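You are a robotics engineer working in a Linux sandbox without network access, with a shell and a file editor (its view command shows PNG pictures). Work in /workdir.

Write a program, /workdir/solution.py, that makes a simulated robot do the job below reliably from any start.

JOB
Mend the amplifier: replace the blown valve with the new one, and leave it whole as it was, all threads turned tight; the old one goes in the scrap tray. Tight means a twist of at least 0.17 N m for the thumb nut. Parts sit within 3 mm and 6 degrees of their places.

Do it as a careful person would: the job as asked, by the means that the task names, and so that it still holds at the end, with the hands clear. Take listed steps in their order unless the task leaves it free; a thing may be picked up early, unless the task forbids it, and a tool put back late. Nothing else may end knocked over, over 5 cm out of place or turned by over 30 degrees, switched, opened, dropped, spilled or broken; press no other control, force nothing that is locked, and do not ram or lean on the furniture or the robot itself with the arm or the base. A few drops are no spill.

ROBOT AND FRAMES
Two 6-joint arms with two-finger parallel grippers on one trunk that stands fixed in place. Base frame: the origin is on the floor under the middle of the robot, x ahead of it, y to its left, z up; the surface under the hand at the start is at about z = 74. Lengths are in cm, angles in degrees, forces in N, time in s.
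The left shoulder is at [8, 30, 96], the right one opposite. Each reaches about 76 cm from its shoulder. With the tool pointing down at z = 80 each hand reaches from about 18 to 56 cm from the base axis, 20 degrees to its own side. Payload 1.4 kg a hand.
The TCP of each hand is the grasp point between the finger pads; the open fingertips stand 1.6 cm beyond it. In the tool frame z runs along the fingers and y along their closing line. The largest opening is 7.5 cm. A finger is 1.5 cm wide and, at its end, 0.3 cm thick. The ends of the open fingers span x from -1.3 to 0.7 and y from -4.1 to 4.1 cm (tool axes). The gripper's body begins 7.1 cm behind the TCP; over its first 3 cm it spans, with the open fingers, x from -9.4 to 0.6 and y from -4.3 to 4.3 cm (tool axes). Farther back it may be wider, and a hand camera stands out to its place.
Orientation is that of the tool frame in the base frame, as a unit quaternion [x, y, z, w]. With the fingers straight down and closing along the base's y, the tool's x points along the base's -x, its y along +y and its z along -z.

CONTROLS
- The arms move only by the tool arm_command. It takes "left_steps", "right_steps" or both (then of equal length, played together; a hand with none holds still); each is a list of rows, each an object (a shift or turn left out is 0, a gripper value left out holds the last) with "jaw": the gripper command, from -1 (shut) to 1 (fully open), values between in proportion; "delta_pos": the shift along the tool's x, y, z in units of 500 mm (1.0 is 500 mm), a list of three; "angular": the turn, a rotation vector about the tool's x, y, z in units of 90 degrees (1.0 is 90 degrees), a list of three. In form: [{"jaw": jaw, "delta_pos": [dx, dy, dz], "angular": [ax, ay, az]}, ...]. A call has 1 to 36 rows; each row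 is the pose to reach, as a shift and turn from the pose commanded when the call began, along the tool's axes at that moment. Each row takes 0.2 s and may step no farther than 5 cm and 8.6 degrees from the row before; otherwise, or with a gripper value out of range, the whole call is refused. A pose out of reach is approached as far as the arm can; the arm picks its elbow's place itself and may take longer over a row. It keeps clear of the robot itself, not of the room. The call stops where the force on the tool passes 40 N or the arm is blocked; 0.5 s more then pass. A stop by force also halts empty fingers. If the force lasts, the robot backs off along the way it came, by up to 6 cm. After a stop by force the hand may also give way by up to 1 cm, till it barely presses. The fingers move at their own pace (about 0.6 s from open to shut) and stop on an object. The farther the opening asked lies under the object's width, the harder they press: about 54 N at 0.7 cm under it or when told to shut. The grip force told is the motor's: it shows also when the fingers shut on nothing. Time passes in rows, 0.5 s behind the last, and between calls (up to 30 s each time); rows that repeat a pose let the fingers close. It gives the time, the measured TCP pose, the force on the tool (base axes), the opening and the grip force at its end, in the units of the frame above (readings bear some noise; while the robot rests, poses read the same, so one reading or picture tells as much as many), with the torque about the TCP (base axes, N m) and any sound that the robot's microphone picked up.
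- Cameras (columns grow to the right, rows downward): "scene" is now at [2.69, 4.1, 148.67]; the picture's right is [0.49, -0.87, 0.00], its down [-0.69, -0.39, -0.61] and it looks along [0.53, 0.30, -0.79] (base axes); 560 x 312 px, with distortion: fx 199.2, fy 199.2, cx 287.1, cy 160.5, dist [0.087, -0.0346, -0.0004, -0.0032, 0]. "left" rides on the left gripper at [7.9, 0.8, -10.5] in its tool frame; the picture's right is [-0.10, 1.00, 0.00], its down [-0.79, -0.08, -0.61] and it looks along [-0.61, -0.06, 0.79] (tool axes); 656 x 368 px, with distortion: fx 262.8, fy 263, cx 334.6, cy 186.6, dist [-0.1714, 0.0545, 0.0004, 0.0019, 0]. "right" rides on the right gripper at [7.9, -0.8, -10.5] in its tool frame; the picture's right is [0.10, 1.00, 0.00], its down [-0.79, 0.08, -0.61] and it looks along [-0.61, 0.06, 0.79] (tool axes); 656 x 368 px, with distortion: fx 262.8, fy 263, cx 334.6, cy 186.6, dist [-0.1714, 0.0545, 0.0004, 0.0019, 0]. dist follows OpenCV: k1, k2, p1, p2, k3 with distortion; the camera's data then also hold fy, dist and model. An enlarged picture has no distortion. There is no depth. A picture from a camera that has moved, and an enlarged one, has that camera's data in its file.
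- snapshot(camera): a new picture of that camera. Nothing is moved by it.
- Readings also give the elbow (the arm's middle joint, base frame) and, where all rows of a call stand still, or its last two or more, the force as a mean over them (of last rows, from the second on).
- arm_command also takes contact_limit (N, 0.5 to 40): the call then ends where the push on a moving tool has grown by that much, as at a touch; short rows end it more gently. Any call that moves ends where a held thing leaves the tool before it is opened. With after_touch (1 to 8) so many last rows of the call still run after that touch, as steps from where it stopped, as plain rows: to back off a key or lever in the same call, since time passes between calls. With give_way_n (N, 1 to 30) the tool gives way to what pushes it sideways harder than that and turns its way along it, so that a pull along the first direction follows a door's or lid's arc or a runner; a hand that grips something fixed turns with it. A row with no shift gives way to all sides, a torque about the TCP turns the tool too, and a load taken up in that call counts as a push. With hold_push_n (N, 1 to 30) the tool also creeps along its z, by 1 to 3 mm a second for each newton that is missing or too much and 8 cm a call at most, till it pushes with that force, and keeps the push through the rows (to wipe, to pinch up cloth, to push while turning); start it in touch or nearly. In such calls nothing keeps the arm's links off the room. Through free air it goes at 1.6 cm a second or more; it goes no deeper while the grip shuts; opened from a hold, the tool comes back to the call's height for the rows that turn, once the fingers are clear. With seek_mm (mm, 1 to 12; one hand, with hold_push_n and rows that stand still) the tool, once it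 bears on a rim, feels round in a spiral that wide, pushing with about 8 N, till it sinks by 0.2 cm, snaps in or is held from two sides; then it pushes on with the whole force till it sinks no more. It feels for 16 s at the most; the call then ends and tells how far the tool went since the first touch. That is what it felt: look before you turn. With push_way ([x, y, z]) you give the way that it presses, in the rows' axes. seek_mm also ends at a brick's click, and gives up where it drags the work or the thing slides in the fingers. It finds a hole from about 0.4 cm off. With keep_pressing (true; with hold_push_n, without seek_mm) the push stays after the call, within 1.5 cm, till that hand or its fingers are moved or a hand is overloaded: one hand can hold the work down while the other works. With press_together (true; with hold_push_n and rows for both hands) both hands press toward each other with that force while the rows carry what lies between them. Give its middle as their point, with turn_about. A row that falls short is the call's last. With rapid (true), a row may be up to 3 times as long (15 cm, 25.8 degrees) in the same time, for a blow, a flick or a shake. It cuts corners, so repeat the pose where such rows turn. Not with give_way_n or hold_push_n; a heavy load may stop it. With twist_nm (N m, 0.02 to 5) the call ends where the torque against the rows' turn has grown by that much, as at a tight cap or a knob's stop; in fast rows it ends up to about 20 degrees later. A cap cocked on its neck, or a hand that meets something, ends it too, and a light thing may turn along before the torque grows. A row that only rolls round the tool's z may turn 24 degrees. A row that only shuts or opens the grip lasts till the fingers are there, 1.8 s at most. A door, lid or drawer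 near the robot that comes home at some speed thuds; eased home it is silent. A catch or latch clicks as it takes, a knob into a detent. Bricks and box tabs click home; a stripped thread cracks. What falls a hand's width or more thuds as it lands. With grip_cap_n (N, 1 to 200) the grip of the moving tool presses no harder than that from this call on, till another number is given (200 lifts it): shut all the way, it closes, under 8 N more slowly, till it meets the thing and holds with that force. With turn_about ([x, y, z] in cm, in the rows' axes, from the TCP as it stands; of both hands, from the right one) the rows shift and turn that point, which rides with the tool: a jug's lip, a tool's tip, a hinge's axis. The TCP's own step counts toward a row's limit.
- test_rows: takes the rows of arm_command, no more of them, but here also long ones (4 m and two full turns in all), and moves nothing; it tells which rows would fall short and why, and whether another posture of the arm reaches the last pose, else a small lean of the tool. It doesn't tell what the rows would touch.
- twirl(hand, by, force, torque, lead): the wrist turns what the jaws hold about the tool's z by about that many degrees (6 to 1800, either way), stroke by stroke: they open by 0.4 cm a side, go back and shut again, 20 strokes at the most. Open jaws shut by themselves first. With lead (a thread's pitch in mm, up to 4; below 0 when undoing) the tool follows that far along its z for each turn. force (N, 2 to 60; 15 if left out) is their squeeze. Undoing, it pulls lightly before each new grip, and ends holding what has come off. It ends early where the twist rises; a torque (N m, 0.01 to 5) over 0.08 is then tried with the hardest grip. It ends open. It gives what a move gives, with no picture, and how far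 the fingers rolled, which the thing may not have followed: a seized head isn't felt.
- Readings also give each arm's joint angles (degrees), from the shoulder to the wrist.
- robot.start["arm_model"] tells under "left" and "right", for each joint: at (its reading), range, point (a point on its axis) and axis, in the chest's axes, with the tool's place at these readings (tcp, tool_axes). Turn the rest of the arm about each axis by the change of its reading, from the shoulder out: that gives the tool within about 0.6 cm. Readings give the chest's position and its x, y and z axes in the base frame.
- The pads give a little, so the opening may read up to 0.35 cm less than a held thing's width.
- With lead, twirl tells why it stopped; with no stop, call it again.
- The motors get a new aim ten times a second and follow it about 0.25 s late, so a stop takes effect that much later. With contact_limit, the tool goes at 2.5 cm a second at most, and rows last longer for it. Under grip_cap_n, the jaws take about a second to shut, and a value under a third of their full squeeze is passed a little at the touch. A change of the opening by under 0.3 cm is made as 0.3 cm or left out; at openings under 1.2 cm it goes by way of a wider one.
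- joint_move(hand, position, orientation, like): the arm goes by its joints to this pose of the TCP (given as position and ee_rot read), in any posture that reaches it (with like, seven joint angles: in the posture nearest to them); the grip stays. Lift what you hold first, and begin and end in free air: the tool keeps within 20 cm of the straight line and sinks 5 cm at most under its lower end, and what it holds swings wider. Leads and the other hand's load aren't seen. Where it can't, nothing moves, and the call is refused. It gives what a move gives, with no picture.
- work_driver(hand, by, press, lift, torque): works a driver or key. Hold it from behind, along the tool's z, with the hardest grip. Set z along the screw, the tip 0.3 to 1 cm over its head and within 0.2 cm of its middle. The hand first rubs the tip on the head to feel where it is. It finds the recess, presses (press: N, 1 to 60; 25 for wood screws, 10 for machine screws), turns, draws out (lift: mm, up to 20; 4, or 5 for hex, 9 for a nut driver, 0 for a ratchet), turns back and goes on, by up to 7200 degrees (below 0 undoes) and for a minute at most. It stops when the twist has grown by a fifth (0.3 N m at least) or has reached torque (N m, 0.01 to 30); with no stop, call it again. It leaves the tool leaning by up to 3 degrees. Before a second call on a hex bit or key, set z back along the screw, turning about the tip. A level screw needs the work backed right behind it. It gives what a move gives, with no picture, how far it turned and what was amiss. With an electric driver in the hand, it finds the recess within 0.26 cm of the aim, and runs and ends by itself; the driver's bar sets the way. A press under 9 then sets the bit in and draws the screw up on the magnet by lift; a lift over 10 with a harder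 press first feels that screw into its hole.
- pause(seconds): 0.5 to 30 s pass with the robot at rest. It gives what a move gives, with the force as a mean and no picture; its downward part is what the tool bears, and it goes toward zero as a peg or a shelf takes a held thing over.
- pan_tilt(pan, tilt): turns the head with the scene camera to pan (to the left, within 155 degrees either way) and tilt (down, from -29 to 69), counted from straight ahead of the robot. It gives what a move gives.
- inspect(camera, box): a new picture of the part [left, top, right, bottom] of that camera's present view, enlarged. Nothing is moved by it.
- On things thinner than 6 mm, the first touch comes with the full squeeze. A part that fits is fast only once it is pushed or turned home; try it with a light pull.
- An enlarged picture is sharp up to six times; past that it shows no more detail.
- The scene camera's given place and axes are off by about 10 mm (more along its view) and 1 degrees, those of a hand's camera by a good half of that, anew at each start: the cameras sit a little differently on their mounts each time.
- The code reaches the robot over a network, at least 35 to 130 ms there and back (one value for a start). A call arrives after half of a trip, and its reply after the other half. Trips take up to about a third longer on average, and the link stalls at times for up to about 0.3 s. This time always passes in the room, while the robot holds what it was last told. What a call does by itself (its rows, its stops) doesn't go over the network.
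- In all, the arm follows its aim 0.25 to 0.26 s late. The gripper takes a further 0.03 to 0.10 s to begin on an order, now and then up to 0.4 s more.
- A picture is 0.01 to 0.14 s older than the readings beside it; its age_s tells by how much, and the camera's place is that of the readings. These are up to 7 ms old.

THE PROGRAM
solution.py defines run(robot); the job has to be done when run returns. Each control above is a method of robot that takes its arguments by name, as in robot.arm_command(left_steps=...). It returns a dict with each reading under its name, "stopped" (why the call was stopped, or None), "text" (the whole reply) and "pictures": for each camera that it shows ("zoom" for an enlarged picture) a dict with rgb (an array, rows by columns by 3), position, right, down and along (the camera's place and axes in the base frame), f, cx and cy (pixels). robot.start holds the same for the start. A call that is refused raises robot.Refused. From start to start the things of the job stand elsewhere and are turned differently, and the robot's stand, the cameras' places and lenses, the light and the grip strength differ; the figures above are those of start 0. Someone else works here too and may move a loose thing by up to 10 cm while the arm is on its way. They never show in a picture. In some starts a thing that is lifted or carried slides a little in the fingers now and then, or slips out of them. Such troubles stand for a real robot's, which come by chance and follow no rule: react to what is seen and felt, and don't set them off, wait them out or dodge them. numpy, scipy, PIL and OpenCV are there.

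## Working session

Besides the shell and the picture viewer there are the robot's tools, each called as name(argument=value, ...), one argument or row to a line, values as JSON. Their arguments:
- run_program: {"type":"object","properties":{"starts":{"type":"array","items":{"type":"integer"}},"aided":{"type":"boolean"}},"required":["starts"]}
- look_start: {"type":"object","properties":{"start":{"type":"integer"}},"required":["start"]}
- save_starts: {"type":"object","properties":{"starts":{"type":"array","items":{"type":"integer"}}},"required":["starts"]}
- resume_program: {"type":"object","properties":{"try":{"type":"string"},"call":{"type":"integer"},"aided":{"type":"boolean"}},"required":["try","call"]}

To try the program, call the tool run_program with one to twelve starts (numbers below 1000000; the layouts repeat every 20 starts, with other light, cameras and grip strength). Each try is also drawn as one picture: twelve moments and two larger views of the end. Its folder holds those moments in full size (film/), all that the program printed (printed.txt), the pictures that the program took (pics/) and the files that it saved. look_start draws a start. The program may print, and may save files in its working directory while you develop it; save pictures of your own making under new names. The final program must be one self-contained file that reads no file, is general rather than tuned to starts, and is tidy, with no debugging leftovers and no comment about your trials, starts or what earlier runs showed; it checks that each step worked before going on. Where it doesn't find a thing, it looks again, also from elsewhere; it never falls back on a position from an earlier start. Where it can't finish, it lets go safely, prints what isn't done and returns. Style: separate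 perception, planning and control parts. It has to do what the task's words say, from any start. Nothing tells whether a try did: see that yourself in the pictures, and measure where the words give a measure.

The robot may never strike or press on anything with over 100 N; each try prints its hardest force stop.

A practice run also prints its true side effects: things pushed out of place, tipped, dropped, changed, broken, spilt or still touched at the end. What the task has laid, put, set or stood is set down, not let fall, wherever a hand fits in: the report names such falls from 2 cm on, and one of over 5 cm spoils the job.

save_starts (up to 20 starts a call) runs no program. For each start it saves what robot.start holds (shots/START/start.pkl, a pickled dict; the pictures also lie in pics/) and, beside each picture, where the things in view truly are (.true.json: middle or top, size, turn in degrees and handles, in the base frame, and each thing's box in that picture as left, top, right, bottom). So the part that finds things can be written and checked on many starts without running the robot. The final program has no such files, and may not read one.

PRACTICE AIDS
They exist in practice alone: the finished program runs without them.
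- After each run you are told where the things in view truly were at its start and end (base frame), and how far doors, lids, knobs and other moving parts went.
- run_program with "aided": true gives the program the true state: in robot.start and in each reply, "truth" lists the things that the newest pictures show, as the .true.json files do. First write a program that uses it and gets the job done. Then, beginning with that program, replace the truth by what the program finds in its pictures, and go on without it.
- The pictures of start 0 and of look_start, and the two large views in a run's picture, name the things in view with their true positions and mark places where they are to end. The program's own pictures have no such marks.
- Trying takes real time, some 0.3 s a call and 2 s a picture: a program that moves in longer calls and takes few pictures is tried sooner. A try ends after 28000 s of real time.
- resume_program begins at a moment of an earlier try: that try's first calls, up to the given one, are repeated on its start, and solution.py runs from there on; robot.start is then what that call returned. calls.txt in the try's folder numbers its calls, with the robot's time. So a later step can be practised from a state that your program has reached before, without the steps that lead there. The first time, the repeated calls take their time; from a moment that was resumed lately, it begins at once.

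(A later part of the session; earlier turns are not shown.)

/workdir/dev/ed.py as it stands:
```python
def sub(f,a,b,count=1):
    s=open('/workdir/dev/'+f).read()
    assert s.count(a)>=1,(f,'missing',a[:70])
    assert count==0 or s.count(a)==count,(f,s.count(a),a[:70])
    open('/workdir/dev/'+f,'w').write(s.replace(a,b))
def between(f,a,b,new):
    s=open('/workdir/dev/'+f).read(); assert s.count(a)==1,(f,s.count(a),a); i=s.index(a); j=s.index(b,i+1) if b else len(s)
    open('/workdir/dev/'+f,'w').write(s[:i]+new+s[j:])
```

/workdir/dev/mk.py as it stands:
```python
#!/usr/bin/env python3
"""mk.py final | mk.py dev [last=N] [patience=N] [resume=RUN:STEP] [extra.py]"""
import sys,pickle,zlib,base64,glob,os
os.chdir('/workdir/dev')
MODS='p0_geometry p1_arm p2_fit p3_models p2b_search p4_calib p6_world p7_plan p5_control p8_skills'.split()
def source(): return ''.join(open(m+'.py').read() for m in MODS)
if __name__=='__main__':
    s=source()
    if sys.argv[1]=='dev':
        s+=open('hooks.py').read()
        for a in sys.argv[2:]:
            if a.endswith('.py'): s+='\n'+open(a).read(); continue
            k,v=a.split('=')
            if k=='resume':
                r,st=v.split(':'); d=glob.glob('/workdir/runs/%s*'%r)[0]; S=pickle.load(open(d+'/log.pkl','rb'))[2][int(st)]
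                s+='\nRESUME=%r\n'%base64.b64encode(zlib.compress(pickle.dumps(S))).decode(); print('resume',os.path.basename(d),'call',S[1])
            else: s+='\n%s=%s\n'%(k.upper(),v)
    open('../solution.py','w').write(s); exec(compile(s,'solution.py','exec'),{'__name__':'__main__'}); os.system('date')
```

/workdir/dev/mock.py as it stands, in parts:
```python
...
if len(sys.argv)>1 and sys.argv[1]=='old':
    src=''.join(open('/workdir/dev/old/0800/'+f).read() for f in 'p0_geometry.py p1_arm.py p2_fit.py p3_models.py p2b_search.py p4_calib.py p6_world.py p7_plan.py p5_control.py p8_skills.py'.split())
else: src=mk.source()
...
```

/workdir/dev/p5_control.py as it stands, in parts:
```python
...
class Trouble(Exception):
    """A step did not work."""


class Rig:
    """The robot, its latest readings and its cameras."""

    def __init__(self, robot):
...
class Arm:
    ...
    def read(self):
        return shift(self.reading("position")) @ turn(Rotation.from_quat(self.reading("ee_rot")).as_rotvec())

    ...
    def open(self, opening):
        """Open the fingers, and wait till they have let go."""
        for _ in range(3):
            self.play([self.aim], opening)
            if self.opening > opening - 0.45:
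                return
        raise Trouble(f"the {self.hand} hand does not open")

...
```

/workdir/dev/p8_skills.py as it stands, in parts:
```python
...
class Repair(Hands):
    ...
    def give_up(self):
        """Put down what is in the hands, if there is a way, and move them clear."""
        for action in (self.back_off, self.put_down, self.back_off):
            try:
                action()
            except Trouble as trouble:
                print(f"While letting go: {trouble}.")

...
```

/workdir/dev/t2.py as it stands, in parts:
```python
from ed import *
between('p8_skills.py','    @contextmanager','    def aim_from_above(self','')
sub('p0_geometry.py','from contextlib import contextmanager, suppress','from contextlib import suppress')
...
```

```bash
cd /workdir/dev; sed -n 1,400p p7_plan.py
```

```text
# =============================================================================
# Planning: grasps
# =============================================================================

def pinch_at(height, heading, tilt):
    """Tool poses that pinch a thing's z axis at a height."""
    return tool_pose(np.multiply.outer(height, UP), heading, tilt) @ shift(-PINCH)


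def fingertips_at(height, heading, tilt):
    """Tool poses that pinch a thing's z axis with the fingertips reaching down to a height."""
    tools = pinch_at(0.0, heading, tilt)
    tips = apply(tools, [(0.72, 0, 1.37), (-0.48, 0, 1.55)])
    return raised(tools, height - tips[..., 2].min(-1))


def backed_off(tool, distance):
    """The tool drawn back as steeply as it can be without its fingers sweeping sideways."""
    closing = tool[..., :3, 1]
    return shift(distance * unit(UP - closing[..., 2:] * closing)) @ tool


def valve_grasps():
    rings = ((5.5, np.arange(15, 106, 15)), (4.1, np.arange(45, 106, 15)), (2.1, np.arange(30, 166, 15)))
    return np.concatenate([pinch_at(height, 0, np.r_[tilts, -tilts]) for height, tilts in rings])


def all_round(heights, headings, steepest, spins):
    """Pinches of a thing's z axis at every tilt, deep and shallow, in rows of those alike but for a spin."""
    grasps = pinch_at(*combinations(heights, headings, np.arange(-steepest, steepest + 1, 5)))
    return turn_z(np.arange(0, 360, 360 / spins)) @ np.concatenate([grasps, grasps @ shift(0, 0, -0.3)])[:, None]


@dataclass
class Handling:
    """How a part is gripped and put on the amplifier."""

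    grasps: np.ndarray  # tool poses in the part's frame
    rescues: np.ndarray  # many more of them, for a part that lies badly
    width: float        # between the fingers
    force: float        # of the grip
    lift: float         # rise that frees it from the amplifier
    catches: tuple      # heights over its seat at which it may catch on the way down
    capture: float      # how far off it may be and still go on
    spins: bool = False  # its turn about its own axis does not matter
    snaps: bool = False  # it needs a firm push
    slides: float = 0.0  # below this height it may be slid about to find its way

    @property
    def opening(self):
        return self.width + 1.35


NUT_HANDLING = Handling(fingertips_at(0.35, 0, np.arange(10, 36, 5)), all_round(0.8, 0, 180, 72),
                        2.4, 30, 4.0, (1.3,), 0.12, spins=True)
CAGE_HANDLINGS = [Handling(pinch_at(11.9, *combinations((heading - 180, heading), np.arange(-30, 41, 10))),
                           all_round(11.9, heading, 55, 2), width, 200, 13.5, (9.6, 1.6), 0.2, slides=3.0)
                  for heading, width in ((90, 4.8), (180, 1.4))]
BAR_HANDLING = Handling(fingertips_at(0.18, *combinations((0, 180), np.arange(-20, 36, 5))), all_round(0.6, 0, 55, 2),
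                        1.75, 35, 5.0, (3.1, 1.8), 0.13, slides=4.0)
SHIELD_HANDLING = Handling(pinch_at(7.3, *combinations(np.arange(0, 360, 15), (10, 20, 30))),
                           all_round(6.5, 0, 120, 72), 4.05, 30, 13.0, (2.9, 1.45), 0.25, snaps=True)
VALVE_HANDLING = Handling(valve_grasps(), all_round((2.1, 4.1, 5.8), 0, 150, 72),
                          3.0, 25, 7.5, (1.35,), 0.14, spins=True, snaps=True)
HOVER = 4.5


@dataclass
class Place:
    """The poses that a thing may have somewhere, and the rise that takes it clear of there."""

    poses: np.ndarray
    lift: float = HOVER
    costs: np.ndarray = 0.0
    steepest: float = 180.0
    holds: list = None  # those that will do there, unless all will


@dataclass
class Hold:
    """A hand with one of a thing's grasps."""

    hand: str
    grasp: int


@dataclass
class Transfer:
    """The holds that take a thing from one pose to another, and what that costs."""

    holds: list
    start: np.ndarray
    end: np.ndarray
    cost: float


def other_hand(hand):
    return HANDS[1 - HANDS.index(hand)]


def all_holds(thing):
    return [Hold(hand, grasp) for hand in HANDS for grasp in range(len(thing.handling.grasps))]


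def strain(margin):
    """The cost of working near the joints' limits."""
    return np.where(margin > 3, 0.012 * np.maximum(25 - margin, 0) ** 2, np.inf)


def crowding(room):
    """The cost of working near other things."""
    return np.where(room > 0.2, 8 * np.maximum(1.2 - room, 0) ** 2, np.inf)


def brink(table, points):
    """The cost of leaving a thing near the table's edge."""
    return 0.08 * np.maximum(12 - table.lookup(table.inland, points, 0), 0) ** 2


def clearing(world, thing):
    """The rise that takes a thing clear of the amplifier."""
    if world.fitted(thing):
        return thing.handling.lift
    rises = np.arange(HOVER, 15, 0.5)
    centres = apply(inverse(world.chassis.pose) @ raised(thing.pose, rises), thing.balls[:, :3])
    room = np.min([solid.distance(centres) for solid in world.shape(world.chassis)], axis=0) - thing.balls[:, 3]
    return rises[np.argmax(room.min(1) > 0.3)]


def hand_balls(opening):
    return np.vstack([finger_balls(opening), LINK_BALLS[6]])


def keep_off(radii):
    """How far the centres of balls keep from things. Fingertips may come nearer than the rest."""
    return radii - 0.35 * (radii < 0.45)


def sunk(tools, rows):
    """How much too near the table balls come that ride with the tool."""
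    return TABLE + 0.2 - (tools[..., 2, :3] @ rows[:, :3].T + tools[..., 2, 3:] - keep_off(rows[:, 3])).min(-1)


# =============================================================================
# Planning: room and routes
# =============================================================================

class Space:
    """What one arm has to keep clear of."""

    def __init__(self, world, hand, without=(), extra=()):
        self.hand, self.table, self.calibration, self.snags = hand, world.table, world.calibration, world.snags
        self.bodies = [(np.eye(4), TRUNK), *extra] + [
            (thing.pose, thing.bulk) for thing in world.present()
            if thing not in without and thing.carrier is not world.arms[hand]]

    def distance(self, points):
        """How far points are from things other than the table."""
        flat = points.reshape(-1, 3)
        distance = self.table.distance(flat) + 0.3
        for pose, solids in self.bodies:
            local, corners = apply(inverse(pose), flat), corners_of(solids)
            near = np.flatnonzero(((local > corners.min(0) - 11) & (local < corners.max(0) + 11)).all(1))
            for solid in solids if len(near) else ():
                distance[near] = np.minimum(distance[near], solid.distance(local[near]))
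        return distance.reshape(points.shape[:-1])

    def room_at(self, joints, opening, load=np.zeros((0, 4))):
        """The arm's least clearance in each posture."""
        centres, radii = arm_balls(self.hand, joints, opening, load)
        distance = np.minimum(self.distance(centres), centres[..., 2] - TABLE)
        return (distance - keep_off(radii)).min(-1)

    def room(self, tools, opening, load=np.zeros((0, 4))):
        return self.room_at(solve_arm(self.hand, tools)[0], opening, load)

    def room_to_work(self, tools, opening, lift):
        """The least room on the way to each tool pose and away from it."""
        passed = [backed_off(tools, back) for back in (0, 1.5, HOVER)] + [raised(tools, lift)]
        return np.min([self.room(poses, opening) for poses in passed], axis=0)

    def margin(self, tools, lift):
        passed = (tools, raised(tools, lift), backed_off(tools, min(lift, HOVER)))
        return np.min([self.calibration.margin(self.hand, poses) for poses in passed], axis=0)

    def wariness(self, tools):
        """The cost of trying again where a grasp has gone wrong."""
        return sum(12.0 * ((np.linalg.norm((tools - snag)[..., :3, 3], axis=-1) < 2.5)
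                           & ((tools * snag)[..., :3, :3].sum((-2, -1)) > 2.8)) for snag in self.snags)

    def vias(self, ends):
        """Poses to go by: above and behind both ends, and high in front of the shoulder."""
        base = arm_base(self.hand)
        outward = (ends[:, :3, 3] - base) * [1, 1, 0]
        near = [shift(rise * UP - pull * unit(outward)) @ ends
                for pull, rise in zip(*combinations((0, 7, 15), (0, 5, 11, 19))) if pull or rise]
        bearings, reach, rise, tilt = combinations(np.linspace(*bearing(outward), 3), (30, 42), (8, 18), (25, 60))
        high = shift(base) @ turn_z(bearings) @ tool_pose(np.column_stack([reach, 0 * reach, rise]), 0, tilt)
        vias = np.concatenate([*near, ends @ shift(0, 0, -7), high])
        return vias[self.calibration.margin(self.hand, vias) > 2]

    def route(self, start, goal, opening, load, wanted):
        """Tool poses from start to goal, closer together where there is less room, or None."""
        ends = np.array([start, goal])
        joints = solve_arm(self.hand, np.concatenate([ends, self.vias(ends)]))[0]
        weighted = joints * (0.7, 0.7, 0.6, 0.4, 0.3, 0.2)
        end_room, legs = self.room_at(joints[:2], opening, load), {}

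        def leg(a, b):
            count = int(np.linalg.norm(weighted[a] - weighted[b])) + 2
            postures = np.linspace(joints[a], joints[b], count)
            tools, room = arm_frames(self.hand, postures)[-1], self.room_at(postures, opening, load)
            needed = (end_room - 0.25 + 0.12 * cdist(tools[:, :3, 3], ends[:, :3, 3])).min(1)
            return (tools, room) if (room >= np.minimum(wanted, needed)).all() else None

        lengths = cdist(weighted, weighted) + 4
        for _ in range(400):
            previous = dijkstra(lengths, indices=0, return_predecessors=True)[1]
            if previous[1] < 0:
                break
            nodes = [1]
            while nodes[0]:
                nodes.insert(0, previous[nodes[0]])
            for pair in zip(nodes, nodes[1:]):
                legs[pair] = legs.get(pair) or leg(*pair)
                if legs[pair] is None:
                    lengths[pair] = lengths[pair[::-1]] = np.inf
                    break
            else:
                return [tool for pair in zip(nodes, nodes[1:]) for tool in paced(*legs[pair])]
        return None


def paced(tools, room):
    """Every so many of a path's poses, so that each makes one row."""
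    chosen, last = [], tools[0]
    for tool, following, space in zip(tools[1:], tools[2:], room[1:]):
        distance, angle = gap(last, following)
        if distance > np.clip(space, 1.5, 4.6) or angle > 7.8:
            chosen.append(tool)
            last = tool
    return chosen + [tools[-1]]


# =============================================================================
# Planning: passing a valve from hand to hand
# =============================================================================

class HandOvers:
    """Which grasps of a valve can follow each other, and where."""

    SPINS, BACK, COST = np.arange(0, 360, 30), 6.0, 14.0

    def __init__(self, calibration, handling):
        self.calibration, self.handling = calibration, handling
        x, y, z, heading, slope = combinations((33, 41), (-12, 0, 12), (100, 109), self.SPINS, np.arange(15, 180, 30))
        middles = shift(x, y, z) @ turn_z(heading) @ turn_y(slope) @ shift(0, 0, -4)
        self.poses = middles[:, None] @ turn_z(self.SPINS)
        grasps = handling.grasps
        self.strain = {hand: np.array([self.strain_of(hand, self.poses @ grasp) for grasp in grasps]) for hand in HANDS}
        self.crowding = np.full((len(grasps), len(grasps), len(self.SPINS)), np.inf)
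        heights = apply(grasps, PINCH)[:, 2]
        for a, b in np.argwhere(heights[:, None] > heights + 1.9):
            self.crowding[a, b] = crowding(self.room_between(grasps[a], turn_z(self.SPINS) @ grasps[b]) - 0.25)
            self.crowding[b, a] = np.roll(self.crowding[a, b, ::-1], 1)

    def strain_of(self, hand, tools):
        margins = [self.calibration.margin(hand, tools @ shift(0, 0, -back)) for back in (0, self.BACK)]
        return strain(np.minimum(*margins) - 3)

    def room_between(self, first, seconds):
        """The least gap between two hands at the valve, also while either backs away."""
        rows = hand_balls(self.handling.opening - 0.5)
        rooms = []
        for back_a, back_b in ((0, 0), (2.5, 0), (0, 2.5)):
            a = apply(first @ shift(0, 0, -back_a), rows[:, :3])
            b = apply(seconds @ shift(0, 0, -back_b), rows[:, :3])
            gaps = cdist(b.reshape(-1, 3), a).reshape(len(b), len(a), len(a)) - rows[:, 3] - rows[:, 3:]
            rooms.append(gaps.min((1, 2)))
        return np.min(rooms, axis=0)

    def table(self):
        """The cost of passing between each grasp of the left hand and each of the right."""
        costs = np.full(self.crowding.shape, np.inf)
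        for a, b, k in np.argwhere(np.isfinite(self.crowding)):
            both = self.strain["left"][a] + np.roll(self.strain["right"][b], -k, axis=1)
            costs[a, b, k] = np.partition(both.ravel(), 8)[8] + self.crowding[a, b, k] + self.COST
        return costs.min(2)

    def choices(self, giver, taker, in_hand):
        """The giver's poses and the taker's turns about the valve, the best first."""
        costs = self.strain_of(giver.hand, self.poses @ inverse(in_hand))[..., None] + np.stack(
            [np.roll(self.strain[taker.hand][taker.grasp], -k, axis=1) + self.crowding[giver.grasp, taker.grasp, k]
             for k in range(len(self.SPINS))], -1)
        costs += 0.1 * (self.poses[..., 2, 3, None] - 100)
        for index in np.argsort(costs, axis=None)[:min(300, np.isfinite(costs).sum())]:
            middle, spin, k = np.unravel_index(index, costs.shape)
            yield self.poses[middle, spin], turn_z(self.SPINS[k])


# =============================================================================
# Planning: shifting a thing that lies badly
# =============================================================================

@dataclass
class Rescue:
    """A way to take a thing just as it lies. `grasp` holds once the fingers have squared it."""

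    cost: float
    hand: str
    grasp: np.ndarray
    tool: np.ndarray
    opening: float


@dataclass
class Rake:
    """Shut fingers laid over a lying valve. It is to roll against the level direction `out`."""

    hand: str
    tool: np.ndarray
    out: np.ndarray


class Rescuer:
    """Finds how to take a thing that no usual grasp suits, and where to leave it handier."""

    TILTS = np.arange(-35, 76, 5)

    def __init__(self, world, thing, without=()):
        self.world, self.thing, self.handling, self.lift = world, thing, thing.handling, clearing(world, thing)
        self.spaces = {hand: Space(world, hand, [thing, *without]) for hand in HANDS}

    def endings(self, grasps):
        """The thing on the table for each grasp and tilt of the tool, and how far from upright that is."""
        poses = tool_pose((0, 0, 0), 0, self.TILTS) @ inverse(grasps)[:, None]
        poses = raised(poses, TABLE + 0.3 - apply(poses, corners_of(self.thing.solids))[..., 2].min(-1))
        off = np.abs(angle_between(poses[..., :3, 2], UP)[..., None] - self.thing.slopes)
        costs = np.where(off < 16, (off / 6) ** 2 + self.thing.slopes / 2, np.inf).min(-1)
        return poses, np.where(sunk(poses @ grasps[:, None], hand_balls(self.handling.opening)) < 0, costs, np.inf)

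    def pinches(self, hand, skew):
        """The best few rescues by a hand whose fingers are turned by `skew` against the thing."""
        grasps, space, opening = self.handling.rescues, self.spaces[hand], self.handling.opening + 0.04 * abs(skew)
        square = self.thing.pose @ grasps
        points = square[..., :3, :3] @ PINCH + square[..., :3, 3]
        tools = shift(points) @ turn_z(skew) @ shift(-points) @ square
        rises, slants = np.maximum(sunk(tools, hand_balls(opening)) + 0.05, 0), np.abs(tools[..., 2, 1])
        shallow = np.arange(len(grasps)) >= len(grasps) / 2
        costs = (self.endings(grasps[:, 0])[1].min(1) + 2 * shallow)[:, None] + (skew / 7) ** 2
        costs = costs + 12 * slants ** 2 + 15 * rises
        usable = np.isfinite(costs) & (slants < 0.6) & (rises < 0.55)
        square, tools = (raised(poses[usable], rises[usable]) for poses in (square, tools))
        costs = costs[usable] + strain(space.margin(tools, self.lift)) + space.wariness(tools)
        best = np.argsort(costs)[:min(600, np.isfinite(costs).sum())]
        if not len(best):
            return []
        costs = costs[best] + crowding(space.room_to_work(tools[best], opening, self.lift))
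        return [Rescue(costs[i], hand, inverse(self.thing.pose) @ square[best[i]], tools[best[i]], opening)
                for i in np.argsort(costs)[:5] if np.isfinite(costs[i])]

    def rescues(self):
        found = [one for hand in HANDS for skew in (0, -12, 12, -24, 24) for one in self.pinches(hand, skew)]
        return sorted(found, key=lambda one: one.cost)

    def room_on_table(self, hand, points):
        table = self.world.table
        return np.minimum(table.lookup(table.free(), points, 0), self.spaces[hand].distance(points))

    def place(self, hand, grasp):
        """Poses on bare table, with room around them and within easy reach of a hand."""
        table, thing = self.world.table, self.thing
        points = table.points[::3, ::3].reshape(-1, 3)
        room, away = self.room_on_table(hand, points + 2 * UP), (points - arm_base(hand))[:, :2]
        costs = (0.3 * np.maximum(6 + min(bounding_ball(thing.solids)[1], 6) - room, 0) ** 2 + brink(table, points)
                 + ((np.linalg.norm(away, axis=1) - 43) / 7) ** 2
                 + 0.15 * np.linalg.norm(points - thing.middle(), axis=1))
        best = np.argsort(np.where(room > 1.5, costs, np.inf))[:min(60, (room > 1.5).sum()):3]
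        (poses,), (ending_costs,) = self.endings(grasp[None])
        spot, heading, tilt = combinations(best, np.arange(0, 360, 15), np.flatnonzero(np.isfinite(ending_costs)))
        spot, tilt = spot.astype(int), tilt.astype(int)
        poses = shift(points[spot] - TABLE * UP) @ turn_z(heading) @ poses[tilt]
        room = self.room_on_table(hand, apply(poses, thing.balls[:, :3])).min(1, initial=99) - thing.balls[0, 3]
        # What is still to be stood up is best left with its top toward the arm.
        facing = (poses[:, :2, 2] * unit(away[spot])).sum(1) * (len(thing.slopes) > 1)
        costs = costs[spot] + ending_costs[tilt] + 6 * facing + crowding(room)
        return Place(poses[np.isfinite(costs)], costs=costs[np.isfinite(costs)])


# =============================================================================
# Planning: the moves of the job
# =============================================================================

class Planner:
    def __init__(self, world):
        self.world, self.calibration = world, world.calibration
        self.spots = {}
        for nut in world.nuts:
```

```bash
cd /workdir/dev; sed -n 400,730p p7_plan.py
```

```text
        for nut in world.nuts:
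            nut.handling = NUT_HANDLING
        world.cage.handling = CAGE_HANDLINGS[0]
        world.bar.handling, world.shield.handling = BAR_HANDLING, SHIELD_HANDLING
        world.old_valve.handling = world.new_valve.handling = VALVE_HANDLING

    @cached_property
    def hand_overs(self):
        return HandOvers(self.calibration, VALVE_HANDLING)

    @cached_property
    def passing(self):
        """Cheapest costs and predecessors between all holds of a valve, the left hand's first."""
        table = self.hand_overs.table()
        none = np.full(table.shape, np.inf)
        return dijkstra(np.block([[none, table], [table.T, none]]), return_predecessors=True)

    @staticmethod
    def rest_pose(hand):
        return shift(arm_base(hand)) @ turn_z(55 * SIDE[hand]) @ tool_pose((30, 0, 6), 0, 20)

    def space_and_load(self, arm):
        """What an arm has to keep clear of right now, and balls for what it carries."""
        space = Space(self.world, arm.hand, extra=[self.world.arm_body(self.world.arms[other_hand(arm.hand)])])
        thing = self.world.load(arm)
        if thing is None:
            return space, np.zeros((0, 4))
        return space, np.column_stack([apply(thing.offset, thing.balls[:, :3]), thing.balls[:, 3]])

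    def route(self, arm, goal, opening, wanted):
        if self.calibration.margin(arm.hand, goal) < 0.5:
            return None
        space, load = self.space_and_load(arm)
        routes = (space.route(arm.pose, goal, opening, load, wanted / part) for part in (1, 2, 6))
        return next(filter(None, routes), None)

    def way_out(self, arm):
        """The nearest pose with some room, straight above or behind the hand."""
        space, load = self.space_and_load(arm)
        rises = np.arange(0, 15.0, 2)
        tools = np.concatenate([raised(arm.pose, rises), arm.pose @ shift(0, 0, -rises[:5])])
        room = space.room(tools, arm.opening, load)
        worth = np.minimum(room, 2.5) - 0.04 * np.r_[rises, 2 * rises[:5]]
        return tools[np.argmax(np.where(self.calibration.margin(arm.hand, tools) > 0.5, worth, -np.inf))]

    def opening(self, hand, thing, tool):
        """How far to open a hand for a grasp: wider than needed where there is room."""
        space, needed = Space(self.world, hand, [thing]), thing.handling.opening
        tools = np.array([backed_off(tool, back) for back in (0, 1.5, 3)])
        return next((needed + more for more in (1.0, 0.5) if space.room(tools, needed + more).min() > 0.8), needed)

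    def pressing(self, part):
        """The hold, and the part's pose for it, that suit a firm push best."""
        place, grasps = self.whereabouts(part), part.handling.grasps
        place.lift = HOVER + 1
        costs, poses = np.hstack([self.options(Space(self.world, hand, [part]), part, grasps, place) for hand in HANDS])
        best = costs.argmin()
        if not np.isfinite(costs[best]):
            return None
        return Hold(HANDS[best // len(grasps)], best % len(grasps)), place.poses[int(poses[best])]

    def viewpoints(self, hand, target, distances, room, count):
        """Tool poses, as unlike each other as may be, whose camera looks down at a point."""
        heading, tilt, distance = combinations(np.arange(0, 360, 15), np.arange(-24, 46, 7), distances)
        attitudes = tool_pose((0, 0, 0), heading, tilt)
        cameras = attitudes @ CAMERA_MOUNT[hand]
        tools = shift(target - cameras[:, :3, 3] - distance[:, None] * cameras[:, :3, 2]) @ attitudes
        costs = strain(self.calibration.margin(hand, tools) - 4) + 0.25 * distance + 6 * cameras[:, 2, 2]
        usable = np.isfinite(costs)
        usable[usable] = Space(self.world, hand).room(tools[usable], 7.5) > room
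        tools, costs, chosen = tools[usable], costs[usable], []
        joints, novelty = solve_arm(hand, tools)[0], np.full(len(tools), 90.0)
        for _ in range(min(count, len(tools))):
            chosen.append(np.argmin(costs - 0.08 * novelty))
            novelty = np.minimum(novelty, np.linalg.norm(joints - joints[chosen[-1]], axis=1))
        return tools[chosen]

    def seat(self, part, steepest=41.0):
        handling = part.handling
        spins = turn_z(np.arange(0, 360, 10) if handling.spins else np.zeros(1))
        return Place(self.world.chassis.pose @ part.seat @ spins, handling.lift, steepest=steepest)

    def socket(self):
        """The new valve's seat, for any hand that can put it in."""
        return self.seat(self.world.new_valve, 76.0)

    def stud(self, nut):
        """A nut's seat, for the holds in which it can be turned there."""
        return replace(self.seat(nut), holds=[hold for hold in all_holds(nut) if self.strokes(nut, hold)])

    def whereabouts(self, thing):
        """The `Hold` that a thing is in, or the place from which it can be taken."""
        if thing.carrier in self.world.arms.values():
            return Hold(thing.carrier.hand, thing.grasp)
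        costs = 0.0 if thing.handling.spins else 60.0 * (np.arange(len(thing.spins)) > 0)
        steepest = 41.0 if self.world.fitted(thing) else 180.0
        return Place(thing.pose @ thing.spins, clearing(self.world, thing), costs, steepest)

    def in_tray(self):
        """A valve on the tray's floor, lying or with one end raised a little."""
        x, heading, slope, spin = combinations((-1.5, 0, 1.5), np.arange(0, 360, 20), (62, 76, 90, 104),
                                               np.arange(0, 360, 20))
        poses = shift(x, 0, 0) @ turn_z(heading) @ turn_y(slope) @ shift(0, 0, -4) @ turn_z(spin)
        corners = apply(poses, corners_of(self.world.old_valve.solids))
        room = ((6.1, 4.6) - np.abs(corners[..., :2])).min((1, 2))
        poses = self.world.tray.pose @ raised(poses, TRAY_FLOOR - corners[..., 2].min(1))
        costs = crowding(room - 0.5) + np.abs(slope - 90) / 6
        return Place(poses[np.isfinite(costs)], costs=costs[np.isfinite(costs)])

    def options(self, space, thing, grasps, place):
        """For each grasp, the cost and the index of the pose that suits it best at a place."""
        tools, opening = place.poses @ grasps[:, None], thing.handling.opening
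        tilt, slant = angle_between(tools[..., :3, 2], -UP), np.abs(tools[..., 2, 1])
        costs = place.costs + 12 * slant ** 2 + np.abs(tilt - 12) / (8 if place.steepest < 180 else 30)
        possible = (tilt < place.steepest) & (sunk(tools, LINK_BALLS[6]) < 0)
        costs[possible] += strain(space.margin(tools[possible], place.lift)) + space.wariness(tools[possible])
        costs[~possible] = np.inf
        totals, random = np.full(costs.shape, np.inf), np.random.default_rng(0)
        for scatter in (1, 4, 16, 64):
            order = np.argsort(costs + random.exponential(scatter, costs.shape), axis=1)
            batch = (order.argsort(axis=1) < max(40, 400 // len(grasps))) & np.isfinite(costs)
            if batch.any():
                totals[batch] = costs[batch] + crowding(space.room_to_work(tools[batch], opening, place.lift))
                costs[batch] = np.inf
            if np.isfinite(totals).any():
                break
        return totals.min(1), totals.argmin(1)

    def transfer(self, thing, goal, without=(), liked=None):
        """The best way to take a thing from where it is to a place, or None."""
        source = self.whereabouts(thing)
        grasps, held = thing.handling.grasps.copy(), isinstance(source, Hold)
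        holds, spaces = all_holds(thing), [Space(self.world, hand, (thing, *without)) for hand in HANDS]
        if held:
            grasps[source.grasp] = inverse(thing.offset)
            first = np.where([hold == source for hold in holds], 0, np.inf)
        else:
            first, starts = np.hstack([self.options(space, thing, grasps, source) for space in spaces])
            first -= [6 * (hold == liked) for hold in holds]
        last, ends = np.hstack([self.options(space, thing, grasps, goal) for space in spaces])
        last[[goal.holds is not None and hold not in goal.holds for hold in holds]] = np.inf
        between, previous = np.where(np.eye(len(holds)), 0, np.inf), None
        if thing.handling is VALVE_HANDLING and (first + last).min() > first.min() + last.min() + HandOvers.COST:
            between, previous = self.passing
        totals = first[:, None] + between + last
        a, b = np.unravel_index(totals.argmin(), totals.shape)
        if not np.isfinite(totals[a, b]):
            return None
        chain = [b]
        while chain[0] != a:
            chain.insert(0, previous[a, chain[0]])
        start = thing.pose if held else source.poses[int(starts[a])]
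        return Transfer([holds[i] for i in chain], start, goal.poses[int(ends[b])], totals[a, b])

    def rescue(self, thing):
        """A way to take a thing, unless it is in a hand, and the pose to leave it in; or None."""
        rescuer, arm = Rescuer(self.world, thing), thing.carrier
        for rescue in [Rescue(0, arm.hand, inverse(thing.offset), arm.pose, 0)] if arm else rescuer.rescues()[:12]:
            place = rescuer.place(rescue.hand, rescue.grasp)
            if len(place.poses):
                (cost,), (index,) = self.options(rescuer.spaces[rescue.hand], thing, rescue.grasp[None], place)
                if np.isfinite(cost):
                    return rescue, place.poses[index]
        return None

    def rake(self, valve):
        """How to lay a hand on a valve that lies far off, so as to roll it nearer; or None."""
        hand = min(HANDS, key=lambda one: np.linalg.norm(valve.middle() - arm_base(one)))
        away, across = valve.middle() - arm_base(hand), unit(np.cross(valve.pose[:3, 2], UP))
        space, out = Space(self.world, hand, [valve]), across * np.sign(across @ away)
        ahead = apply(shift(-3 * out) @ valve.pose, valve.balls[:, :3])
        if away @ out < 50 or space.distance(ahead).min() < 1.8 or brink(space.table, ahead).max() > 4:
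            return None
        station, beyond, heading, tilt, roll = combinations(
            (2.1, 3.6), np.arange(0.7, 2.7, 0.15), np.arange(-30, 31, 6), np.arange(55, 81, 5), (-90, 90))
        heights = 1.7 - beyond * np.tan(np.radians(82 - tilt)) / 2
        tips = apply(valve.pose, np.outer(station, UP)) + np.outer(beyond, out) + np.outer(heights, UP)
        tools = tool_pose(tips, bearing(out) + heading, tilt) @ turn_z(roll) @ shift(-FINGERTIP)
        room = np.min([space.room(shift(np.outer(-back * beyond, out)) @ tools, 0) for back in (0, 1, 2)], axis=0)
        costs = np.abs(heading) / 20 + np.abs(tilt - 70) / 20 - 4 * beyond + crowding(room - 0.2)
        costs[space.margin(tools, HOVER) < 1] = np.inf
        return Rake(hand, tools[costs.argmin()], out) if np.isfinite(costs.min()) else None

    def hand_over(self, thing, giver, taker):
        """The valve's pose for the giver, and the same turned for the taker's grasp."""
        grasp, opening = VALVE_HANDLING.grasps[taker.grasp], VALVE_HANDLING.opening
        giver_space, taker_space = (Space(self.world, hold.hand, [thing]) for hold in (giver, taker))
        for pose, spin in self.hand_overs.choices(giver, taker, thing.offset):
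            giving, taking = (tool @ shift(0, 0, np.array([0, -HandOvers.BACK]))
                              for tool in (pose @ inverse(thing.offset), pose @ spin @ grasp))
            if min(giver_space.room(giving, opening).min(), taker_space.room(taking, opening).min()) < 3:
                continue
            (a, radii), (b, _) = (arm_balls(hold.hand, solve_arm(hold.hand, tools[0])[0], opening - 0.5)
                                  for hold, tools in ((giver, giving), (taker, taking)))
            if (cdist(a, b) - radii - radii[:, None] - 1.5 * (np.maximum(radii, radii[:, None]) > 3.5)).min() > 0.2:
                return pose, spin
        return None

    def strokes(self, nut, hold=None):
        """The hold and the widest sweep of turns (low, high) in which a nut can be worked, or None."""
        seat, spins, best, lowest = self.world.chassis.pose @ nut.seat, np.arange(0, 720, 5), None, np.inf
        for option in [hold] if hold else all_holds(nut):
            space, grasp = Space(self.world, option.hand, [nut]), nut.handling.grasps[option.grasp]
            tools = seat @ turn_z(spins[:72]) @ grasp
            margin = space.margin(tools, 2.6)
            usable = margin > np.clip(margin.max() / 3, 3.5, 11)
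            usable[usable] = space.room(tools[usable], nut.handling.opening) > 0.2
            runs, count = ndimage.label(np.tile(usable, 2))
            for sweep in (spins[runs == label] for label in range(1, count + 1)):
                tool = seat @ turn_z(sweep.mean()) @ grasp
                cost = 2 * angle_between(tool[:3, 2], -UP) + 4 * strain(space.margin(tool, HOVER))
                cost -= min(np.ptp(sweep), 220)
                if np.ptp(sweep) >= 50 and cost < lowest:
                    best, lowest = (option, sweep[0], sweep[-1]), cost
        return best

    def fetching_arm(self):
        """Balls where an arm will be when it picks up the new valve."""
        world, valve = self.world, self.world.new_valve
        if not valve.known or valve.carrier is not None:
            return None
        parts = [*world.covers, world.old_valve]
        plan = self.transfer(valve, self.socket(), parts)
        ways = [(plan.holds[0].hand, plan.start @ VALVE_HANDLING.grasps[plan.holds[0].grasp])] if plan else [
            (rescue.hand, rescue.tool) for rescue in Rescuer(world, valve, parts).rescues()]
        return next((Balls(*arm_balls(hand, solve_arm(hand, tool)[0], 7.5)) for hand, tool in ways), None)

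    def seat_holds(self, part):
        """The costs and holds, one for a hand at most, in which a cover goes on or off its seat."""
        world, grasps = self.world, part.handling.grasps
        outer = world.covers[:world.covers.index(part) + 1]
        costs = {hand: self.options(Space(world, hand, outer), part, grasps, self.seat(part))[0] for hand in HANDS}
        return [(2 * cost.min(), Hold(hand, cost.argmin())) for hand, cost in costs.items() if np.isfinite(cost.min())]

    def holds_for(self, part):
        """The costs and holds in which a cover may be brought to the table."""
        if not self.world.fitted(part):
            return [] if part.carrier is None or part.grasp is None else [(0, Hold(part.carrier.hand, part.grasp))]
        if part in self.world.nuts:
            strokes = self.strokes(part)
            return [(0, strokes[0])] if strokes else []
        return self.seat_holds(part)

    def choose_cage_handling(self):
        """Take the cage by the ends of its handle if that is easy, or else by its sides."""
        cage, before, costs = self.world.cage, self.world.cage.handling, []
        if cage.carrier in self.world.arms.values():
            return
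        for cage.handling in CAGE_HANDLINGS:
            lowest = min((cost for cost, _ in self.seat_holds(cage)), default=np.inf)
            costs.append(lowest - 7 * (cage.handling is before))
        cage.handling = CAGE_HANDLINGS[np.argmin(costs)]
        if cage.handling is not before:
            cage.bias = np.eye(4)

    def spot_for(self, part, hold, poses, taken, fetching_arm):
        """The cost and the best of some poses on the table for a cover in a hold."""
        table, seat = self.world.table, (self.world.chassis.pose @ part.seat)[:3, 3]
        space, grasp = Space(self.world, hold.hand, [part], taken), part.handling.grasps[hold.grasp]
        footprint = part.balls[part.balls[:, 2] == part.balls[0, 2]]
        room = table.lookup(table.free(), apply(poses, footprint[:, :3]), 0).min(1) - footprint[0, 3]
        poses, room = poses[room > 0.6], room[room > 0.6]
        costs = strain(space.margin(poses @ grasp, HOVER) - 3)
        poses, room, costs = (values[np.isfinite(costs)] for values in (poses, room, costs))
        centres = apply(poses, footprint[:, :3])
        room = np.minimum(room, space.distance(centres).min(1) - footprint[0, 3])
        costs += 0.6 * np.maximum(4.5 - room, 0) ** 2 + 0.15 * np.linalg.norm(poses[:, :3, 3] - seat, axis=1)
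        costs += np.abs(solve_arm(hold.hand, poses @ grasp)[0][:, 5]) / 90
        costs += brink(table, poses[:, :3, 3]) if len(part.slopes) > 1 else 0.7 * brink(table, centres).max(1)
        if fetching_arm:
            tops = (centres + UP * np.ptp(part.balls[:, 2])).reshape(-1, 3)
            costs += 5 * np.clip(7 - fetching_arm.distance(tops).reshape(centres.shape[:2]).min(1), 0, 5)
        place = Place(poses[room > 0.6], costs=costs[room > 0.6])
        if not len(place.poses):
            return np.inf, None
        (cost,), (index,) = self.options(space, part, grasp[None], place)
        return cost, place.poses[index]

    def allot_spots(self):
        """Choose a spot on the bare table for each cover that is not lying there yet."""
        world, table = self.world, self.world.table
        points = table.points[::2, ::2][(table.free() > 2)[::2, ::2]]
        points = points[np.linalg.norm(points - world.chassis.pose[:3, 3], axis=1) < 42]
        lattice = (shift(points)[:, None] @ turn_z(np.arange(0, 360, 15))).reshape(-1, 4, 4)
        fetching_arm, self.spots = self.fetching_arm(), {}
        holds = {part: self.holds_for(part) for part in world.covers}
        for order in ((world.cage, *world.nuts, world.shield, world.bar),
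                      (world.cage, world.bar, world.shield, *world.nuts),
                      (world.bar, world.cage, world.shield, *world.nuts)):
            spots = {}
            for part in order:
                taken, lowest = [(pose, other.bulk) for other, pose in spots.items()], np.inf
                for hold_cost, hold in holds[part]:
                    cost, pose = self.spot_for(part, hold, lattice, taken, fetching_arm)
                    if hold_cost + cost < lowest:
                        lowest, spots[part] = hold_cost + cost, pose
            self.spots = max(self.spots, spots, key=len)
            if all(part in spots for part in order if holds[part]):
                return

    def spot(self, part):
        spins = turn_z(np.arange(0, 360, 15) if part.handling.spins else np.zeros(1))
        return Place(raised(self.spots[part], 0.4) @ spins) if part in self.spots else None


class HoleSearch:
    """Where a hole may be, given the tries that have missed it. A part skids a little as it lands."""

    def __init__(self, centre, capture):
        offsets = np.column_stack(combinations(*[np.linspace(-4.5, 4.5, 25) * capture] * 2))
        square = (offsets ** 2).sum(1) / capture ** 2
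        self.points, self.capture, self.skid = centre + offsets, capture, np.zeros(2)
        self.belief = np.exp(-square / 2.5) + 0.05 * np.exp(-square / 12)

    def reached_from(self, starts, skid):
        distances = np.min([cdist(starts + part * skid, self.points) for part in np.linspace(0, 1, 7)], axis=0)
        return np.exp(-(distances / self.capture) ** 4)

    def best(self):
        return self.points[np.argmax(self.reached_from(self.points, 0.7 * self.skid) @ self.belief)]

    def missed(self, start, end):
        self.belief *= 1 - 0.65 * self.reached_from(start[None], end - start)[0]
        self.skid = (self.skid + end - start) / 2
```

```bash
cd /workdir/runs; for b in $(ls | cut -c1-3 | sort -u | awk '$1>=30'); do n=$(ls -d ${b}_* | wc -l); ok=$(grep -l "is mended" ${b}_*/printed.txt 2>/dev/null| wc -l); echo "$b n=$n mended=$ok :: $(grep -L 'is mended' ${b}_*/printed.txt | cut -d/ -f1 | sed 's/.*start//' | tr '\n' ' ')"; done; echo; grep -h "^While" 03[3-9]_*/printed.txt 04[0-9]_*/printed.txt | sed 's/(stopped.*the held thing left.*/(slip)/' | sort | uniq -c | sort -rn | head -40
```

```text
030 n=1 mended=0 :: 3 
031 n=4 mended=0 :: 42 44 48 54 
032 n=4 mended=0 :: 43 44 49 54 
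033 n=8 mended=0 :: 41 50 52 53 55 56 57 59 
034 n=8 mended=0 :: 60 62 64 66 70 72 73 78 
035 n=8 mended=0 :: 83 85 87 91 92 95 97 99 
036 n=8 mended=0 :: 100 102 104 106 108 110 113 116 
037 n=1 mended=0 :: 41 
038 n=10 mended=0 :: 120 121 122 123 124 125 126 127 128 129 
039 n=1 mended=0 :: 126 
040 n=12 mended=0 :: 130 131 132 133 134 135 136 137 138 139 141 149 
041 n=12 mended=0 :: 140 142 143 144 145 146 147 148 156 161 164 169 
042 n=12 mended=0 :: 143 145 170 171 172 173 174 175 176 177 178 179 
043 n=1 mended=0 :: 174 
044 n=1 mended=0 :: 174 
045 n=12 mended=0 :: 180 181 182 183 184 185 186 187 188 189 192 194 
046 n=12 mended=0 :: 195 196 197 198 199 200 204 210 211 212 213 214 
047 n=8 mended=0 :: 100 102 104 106 108 110 113 116 
048 n=12 mended=0 :: 215 217 218 219 221 222 223 224 225 226 227 231 
049 n=12 mended=12 :: 

     24 While picking up the guard cage: cannot find the guard cage.
     14 While taking off the guard cage: dropped.
     12 While fitting the new valve: found no way to get at the new valve.
     11 While scrapping the blown valve: cannot find the blown valve.
      9 While picking up the keeper bar: found no way to get at the keeper bar.
      8 While tightening a thumb nut: the left arm was stopped (slip)
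      8 While taking off the valve shield: dropped.
      8 While taking off the keeper bar: dropped.
      6 While tightening a thumb nut: found no way to turn the thumb nut.
      6 While taking off the thumb nut: something keeps the fingers from the thumb nut.
      6 While taking off the guard cage: found no way to put the guard cage aside.
      6 While scrapping the blown valve: dropped.
      6 While picking up the valve shield: cannot find the valve shield.
      6 While picking up the thumb nut: found no way to get at the thumb nut.
      6 While picking up the guard cage: found no way to get at the guard cage.
      6 While fitting the keeper bar: the keeper bar is not where it was.
      6 While fitting the guard cage: the guard cage sticks.
      6 While finding the parts: found no way to move the right hand there.
      5 While taking off the guard cage: cannot find the amplifier.
      5 While fitting the keeper bar: found no way to get at the keeper bar.
      5 While fitting the guard cage: found no way to get at the guard cage.
      4 While fitting the keeper bar: cannot find the keeper bar.
      3 While taking off the thumb nut: the left arm was stopped (slip)
      3 While taking off the thumb nut: the fingers lost the thumb nut.
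      3 While taking off the keeper bar: something keeps the fingers from the keeper bar.
      3 While picking up the keeper bar: the fingers missed the keeper bar.
      3 While fitting the new valve: the new valve does not go on.
      2 While tightening a thumb nut: something keeps the fingers from the thumb nut.
      2 While tightening a thumb nut: found no way to get at the thumb nut.
      2 While taking off the valve shield: the left arm was stopped (slip)
      2 While taking off the thumb nut: the right arm was stopped (slip)
      2 While taking off the thumb nut: the fingers missed the thumb nut.
      2 While taking off the keeper bar: the keeper bar did not come along.
      2 While taking off the guard cage: the left arm was stopped (slip)
      2 While scrapping the blown valve: the blown valve does not come out.
      2 While scrapping the blown valve: something keeps the fingers from the blown valve.
      2 While picking up the guard cage: the guard cage sticks.
      2 While fitting the new valve: the right arm was stopped (slip)
      2 While fitting the keeper bar: the robot refused arm_command: row 3 steps farther than a row can; nothing moved.
      1 While tightening a thumb nut: the thumb nut is not where it was.
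```

```bash
cd /workdir/runs; for r in 04[0-68]_*; do t=$(grep -c "^While" $r/printed.txt); if [ $t -gt 0 ]; then echo "$r: $t | $(grep -v '^While' $r/printed.txt | tail -2 | tr '\n' ' ' | cut -c1-110) | $(grep '^While' $r/printed.txt | sed 's/(stopped.*the held thing left.*/(slip)/; s/^While //' | uniq | head -3 | tr '\n' ' ' | cut -c1-230)"; fi; done; sed -n 120,170p ../dev/hooks.py
```

```text
040_start136: 3 | undone: [] time 1060.3  | fitting the keeper bar: the robot refused arm_command: row 3 steps farther than a row can; nothing moved. tightening a thumb nut: the left arm was stopped (slip) 
041_start143: 7 | undone: ['taking off the guard cage', 'picking up the guard cage', 'taking off the keeper bar', 'picking up th | taking off the thumb nut: the amplifier is not where it was. taking off the guard cage: the amplifier is not where it was. taking off the guard cage: cannot find the amplifier. 
041_start145: 7 | undone: ['picking up the guard cage', 'taking off the keeper bar', 'picking up the keeper bar', 'taking off th | taking off the guard cage: the left arm was stopped (slip) picking up the guard cage: cannot find the guard cage. 
041_start169: 1 | undone: [] time 1022.7  | tightening a thumb nut: something keeps the fingers from the thumb nut. 
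042_start172: 1 | undone: [] time 1183.2  | tightening a thumb nut: the left arm was stopped (stopped in row 4 (left hand): the force on the tool passed its limit at 44 N (the readings are from after the stop); the commanded pose is now the measured one). 
042_start173: 1 | undone: [] time 1051.5  | fitting the keeper bar: the keeper bar is not where it was. 
042_start174: 6 | undone: ['fitting the new valve', 'fitting the valve shield', 'fitting the keeper bar', 'fitting the guard cag | fitting the new valve: found no way to get at the new valve. 
043_start174: 6 | undone: ['finding the parts'] time 427.1  | finding the parts: found no way to move the right hand there. 
045_start184: 1 | undone: [] time 1206.7  | tightening a thumb nut: something keeps the fingers from the thumb nut. 
045_start185: 2 | undone: [] time 1256.3  | fitting the new valve: the left arm was stopped (slip) fitting the keeper bar: the keeper bar is not where it was. 
046_start195: 2 | undone: [] time 1363.3  | fitting the new valve: the new valve does not go on. 
046_start199: 3 | undone: [] time 1343.3  | fitting the new valve: the robot refused arm_command: row 1 steps farther than a row can; nothing moved. tightening a thumb nut: the fingers missed the thumb nut. tightening a thumb nut: found no way to move the left hand there. 
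046_start204: 9 | enough  | taking off the thumb nut: the right arm was stopped (slip) picking up the thumb nut: found no way to get at the thumb nut. tightening a thumb nut: found no way to get at the thumb nut. 
046_start211: 6 | undone: ['tightening a thumb nut', 'tightening a thumb nut', 'checking the amplifier'] time 882.2  | tightening a thumb nut: found no way to turn the thumb nut. 
046_start213: 1 | undone: [] time 1099.1  | fitting the keeper bar: the keeper bar is not where it was. 
046_start214: 1 | undone: [] time 1301.5  | fitting the new valve: the new valve does not go on. 
048_start224: 2 | undone: [] time 1278.3  | scrapping the blown valve: the scrap tray is not where it was. fitting the guard cage: the right arm was stopped (slip) 
048_start225: 2 | undone: [] time 1300.1  | taking off the thumb nut: the left arm was stopped (slip) scrapping the blown valve: the blown valve does not come out. 
    W, g = J.world, J.rig; T = everything(W)
    def who(c): return c.hand if isinstance(c, Arm) else 'chassis' if c is W.chassis else None if c is None else 'cal'
    import copy
    return dict(cal=copy.deepcopy(g.calibration.__dict__), aims={h: (a.aim, a.droop) for h, a in g.arms.items()},
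        things=[({k: v for k, v in t.__dict__.items() if k in ('known', 'offset', 'grasp', 'bias')}, who(t.carrier), t in W.things) for t in T],
        cage=int(W.cage.handling is CAGE_HANDLINGS[1]), uncluttered=W.uncluttered.copy() if table else None, spots={T.index(t): p for t, p in J.planner.spots.items()}, holds={T.index(t): (h.hand, int(h.grasp)) for t, h in J.holds.items()},
        table={k: getattr(W.table, k).astype(np.uint8) for k in ('bare', 'beyond', 'tops', 'bound', 'heights', 'inland') if hasattr(W.table, k)} if table else None,
        lenses={k: {a: (b if a != 'rgb' else b.shape) for a, b in v.items()} for k, v in g.lenses.items()})
def set_state(J, d):
    W, g = J.world, J.rig; T = everything(W); g.calibration.__dict__.update(d['cal'])
    for h, a in g.arms.items(): a.aim, a.droop = d['aims'][h]
    for t, (v, c, present) in zip(T, d['things']):
        t.__dict__.update(v); t.carrier = {'chassis': W.chassis, 'cal': g.calibration, None: None, **g.arms}[c]
    W.things = [t for t, x in zip(T, d['things']) if x[2]]
    J.planner.spots = {T[i]: p for i, p in d['spots'].items()}; J.holds = {T[i]: Hold(*h) for i, h in d['holds'].items()}
    g.lenses = {k: {a: (b if a != 'rgb' else np.zeros(b, np.uint8)) for a, b in v.items()} for k, v in d['lenses'].items()}
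    W.cage.handling = CAGE_HANDLINGS[d.get('cage', 0)]
    if d.get('uncluttered') is not None: W.uncluttered = d['uncluttered']
    if d['table']:
        for k, v in d['table'].items(): setattr(W.table, k, v.astype(bool if k in ('bare', 'beyond') else float))
        if 'heights' in d['table']:
            empty = W.table.heights[..., None] <= np.arange(W.table.distances.shape[2])
            if not empty.all(): W.table.distances = ndimage.distance_transform_edt(empty, (0.5, 0.5, 1))
RESUME, LAST, PATIENCE = None, 99, 99
class Enough(Exception): pass
def run(robot):
    if RESUME: robot.start.setdefault('pictures', {})
    J = Repair(Rig(robot)); JOB.append(J); first = 0; STATES = {}
    if RESUME:
        first, BASE[0], d = pickle.loads(zlib.decompress(base64.b64decode(RESUME))); set_state(J, d)
    def wrapped(i, step):
        def f(thing):
            if i not in STATES: STATES[i] = (i, len(LOG) + BASE[0], get_state(J)); note('== step', i)
            if sum('TROUBLE' in l for l in TRACE) > PATIENCE: raise Enough()
            step(thing)
        return f
    def numbered(steps=J.steps()):
        i = -1
        for s in steps:
            i += s.vital and not s.label.startswith('picking')
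            if first <= i <= LAST: yield Step(s.label, wrapped(i, s.action), s.thing, s.vital)
    J.steps = numbered
    try:
        undone = J.run(); print('undone:', undone, 'time', J.rig.readings['time_s'])
        STATES[LAST + 1] = (LAST + 1, len(LOG) + BASE[0], get_state(J))
    except Enough: print('enough')
    except Exception:
        note(traceback.format_exc()); print(traceback.format_exc()[-200:])
    pickle.dump((LOG, VIEWS, STATES), open('log.pkl', 'wb'))
```

```bash
cd /workdir/dev; python3 - <<'E'
exec(open('ed.py').read())
sub('p5_control.py','''    """A step did not work."""

''','''    """A step did not work."""


SETBACKS = (Trouble, IndexError, ValueError)  # the last two come of fits and plans with nothing to go on

''')
sub('p8_skills.py','''            except Trouble as trouble:
                print(f"While letting go: {trouble}.")''','''            except SETBACKS as trouble:
                print(f"While letting go: {trouble}.")''')
sub('p8_skills.py','''            except Trouble as trouble:
                print(f"While {step.label}: {trouble}.")''','''            except SETBACKS as trouble:
                print(f"While {step.label}: {trouble}.")''')
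E
sed -n 1,18p p5_control.py; grep -n "trials" p2b_search.py; sed -i 's/\btrials\b/nudged/g; s/\btrial_scores\b/nudged_scores/g' p2b_search.py; grep -n "nudged" p2b_search.py; ./mk.py dev patience=8
```

```text
# =============================================================================
# Control: the robot's calls, and moves to true poses
# =============================================================================

class Trouble(Exception):
    """A step did not work."""


SETBACKS = (Trouble, IndexError, ValueError)  # the last two come of fits and plans with nothing to go on


class Rig:
    """The robot, its latest readings and its cameras."""

    def __init__(self, robot):
        self.robot, self.readings = robot, dict(robot.start)
248:            trials = poses @ shift(middle) @ jitter(random, len(poses), sizes, sizes / extent) @ shift(-middle)
249:            trial_scores = joint_score(clues, trials)
251:            poses[better], scores[better] = trials[better], trial_scores[better]
248:            nudged = poses @ shift(middle) @ jitter(random, len(poses), sizes, sizes / extent) @ shift(-middle)
249:            nudged_scores = joint_score(clues, nudged)
250:            better = nudged_scores > scores
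251:            poses[better], scores[better] = nudged[better], nudged_scores[better]
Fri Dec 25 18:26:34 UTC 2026
```

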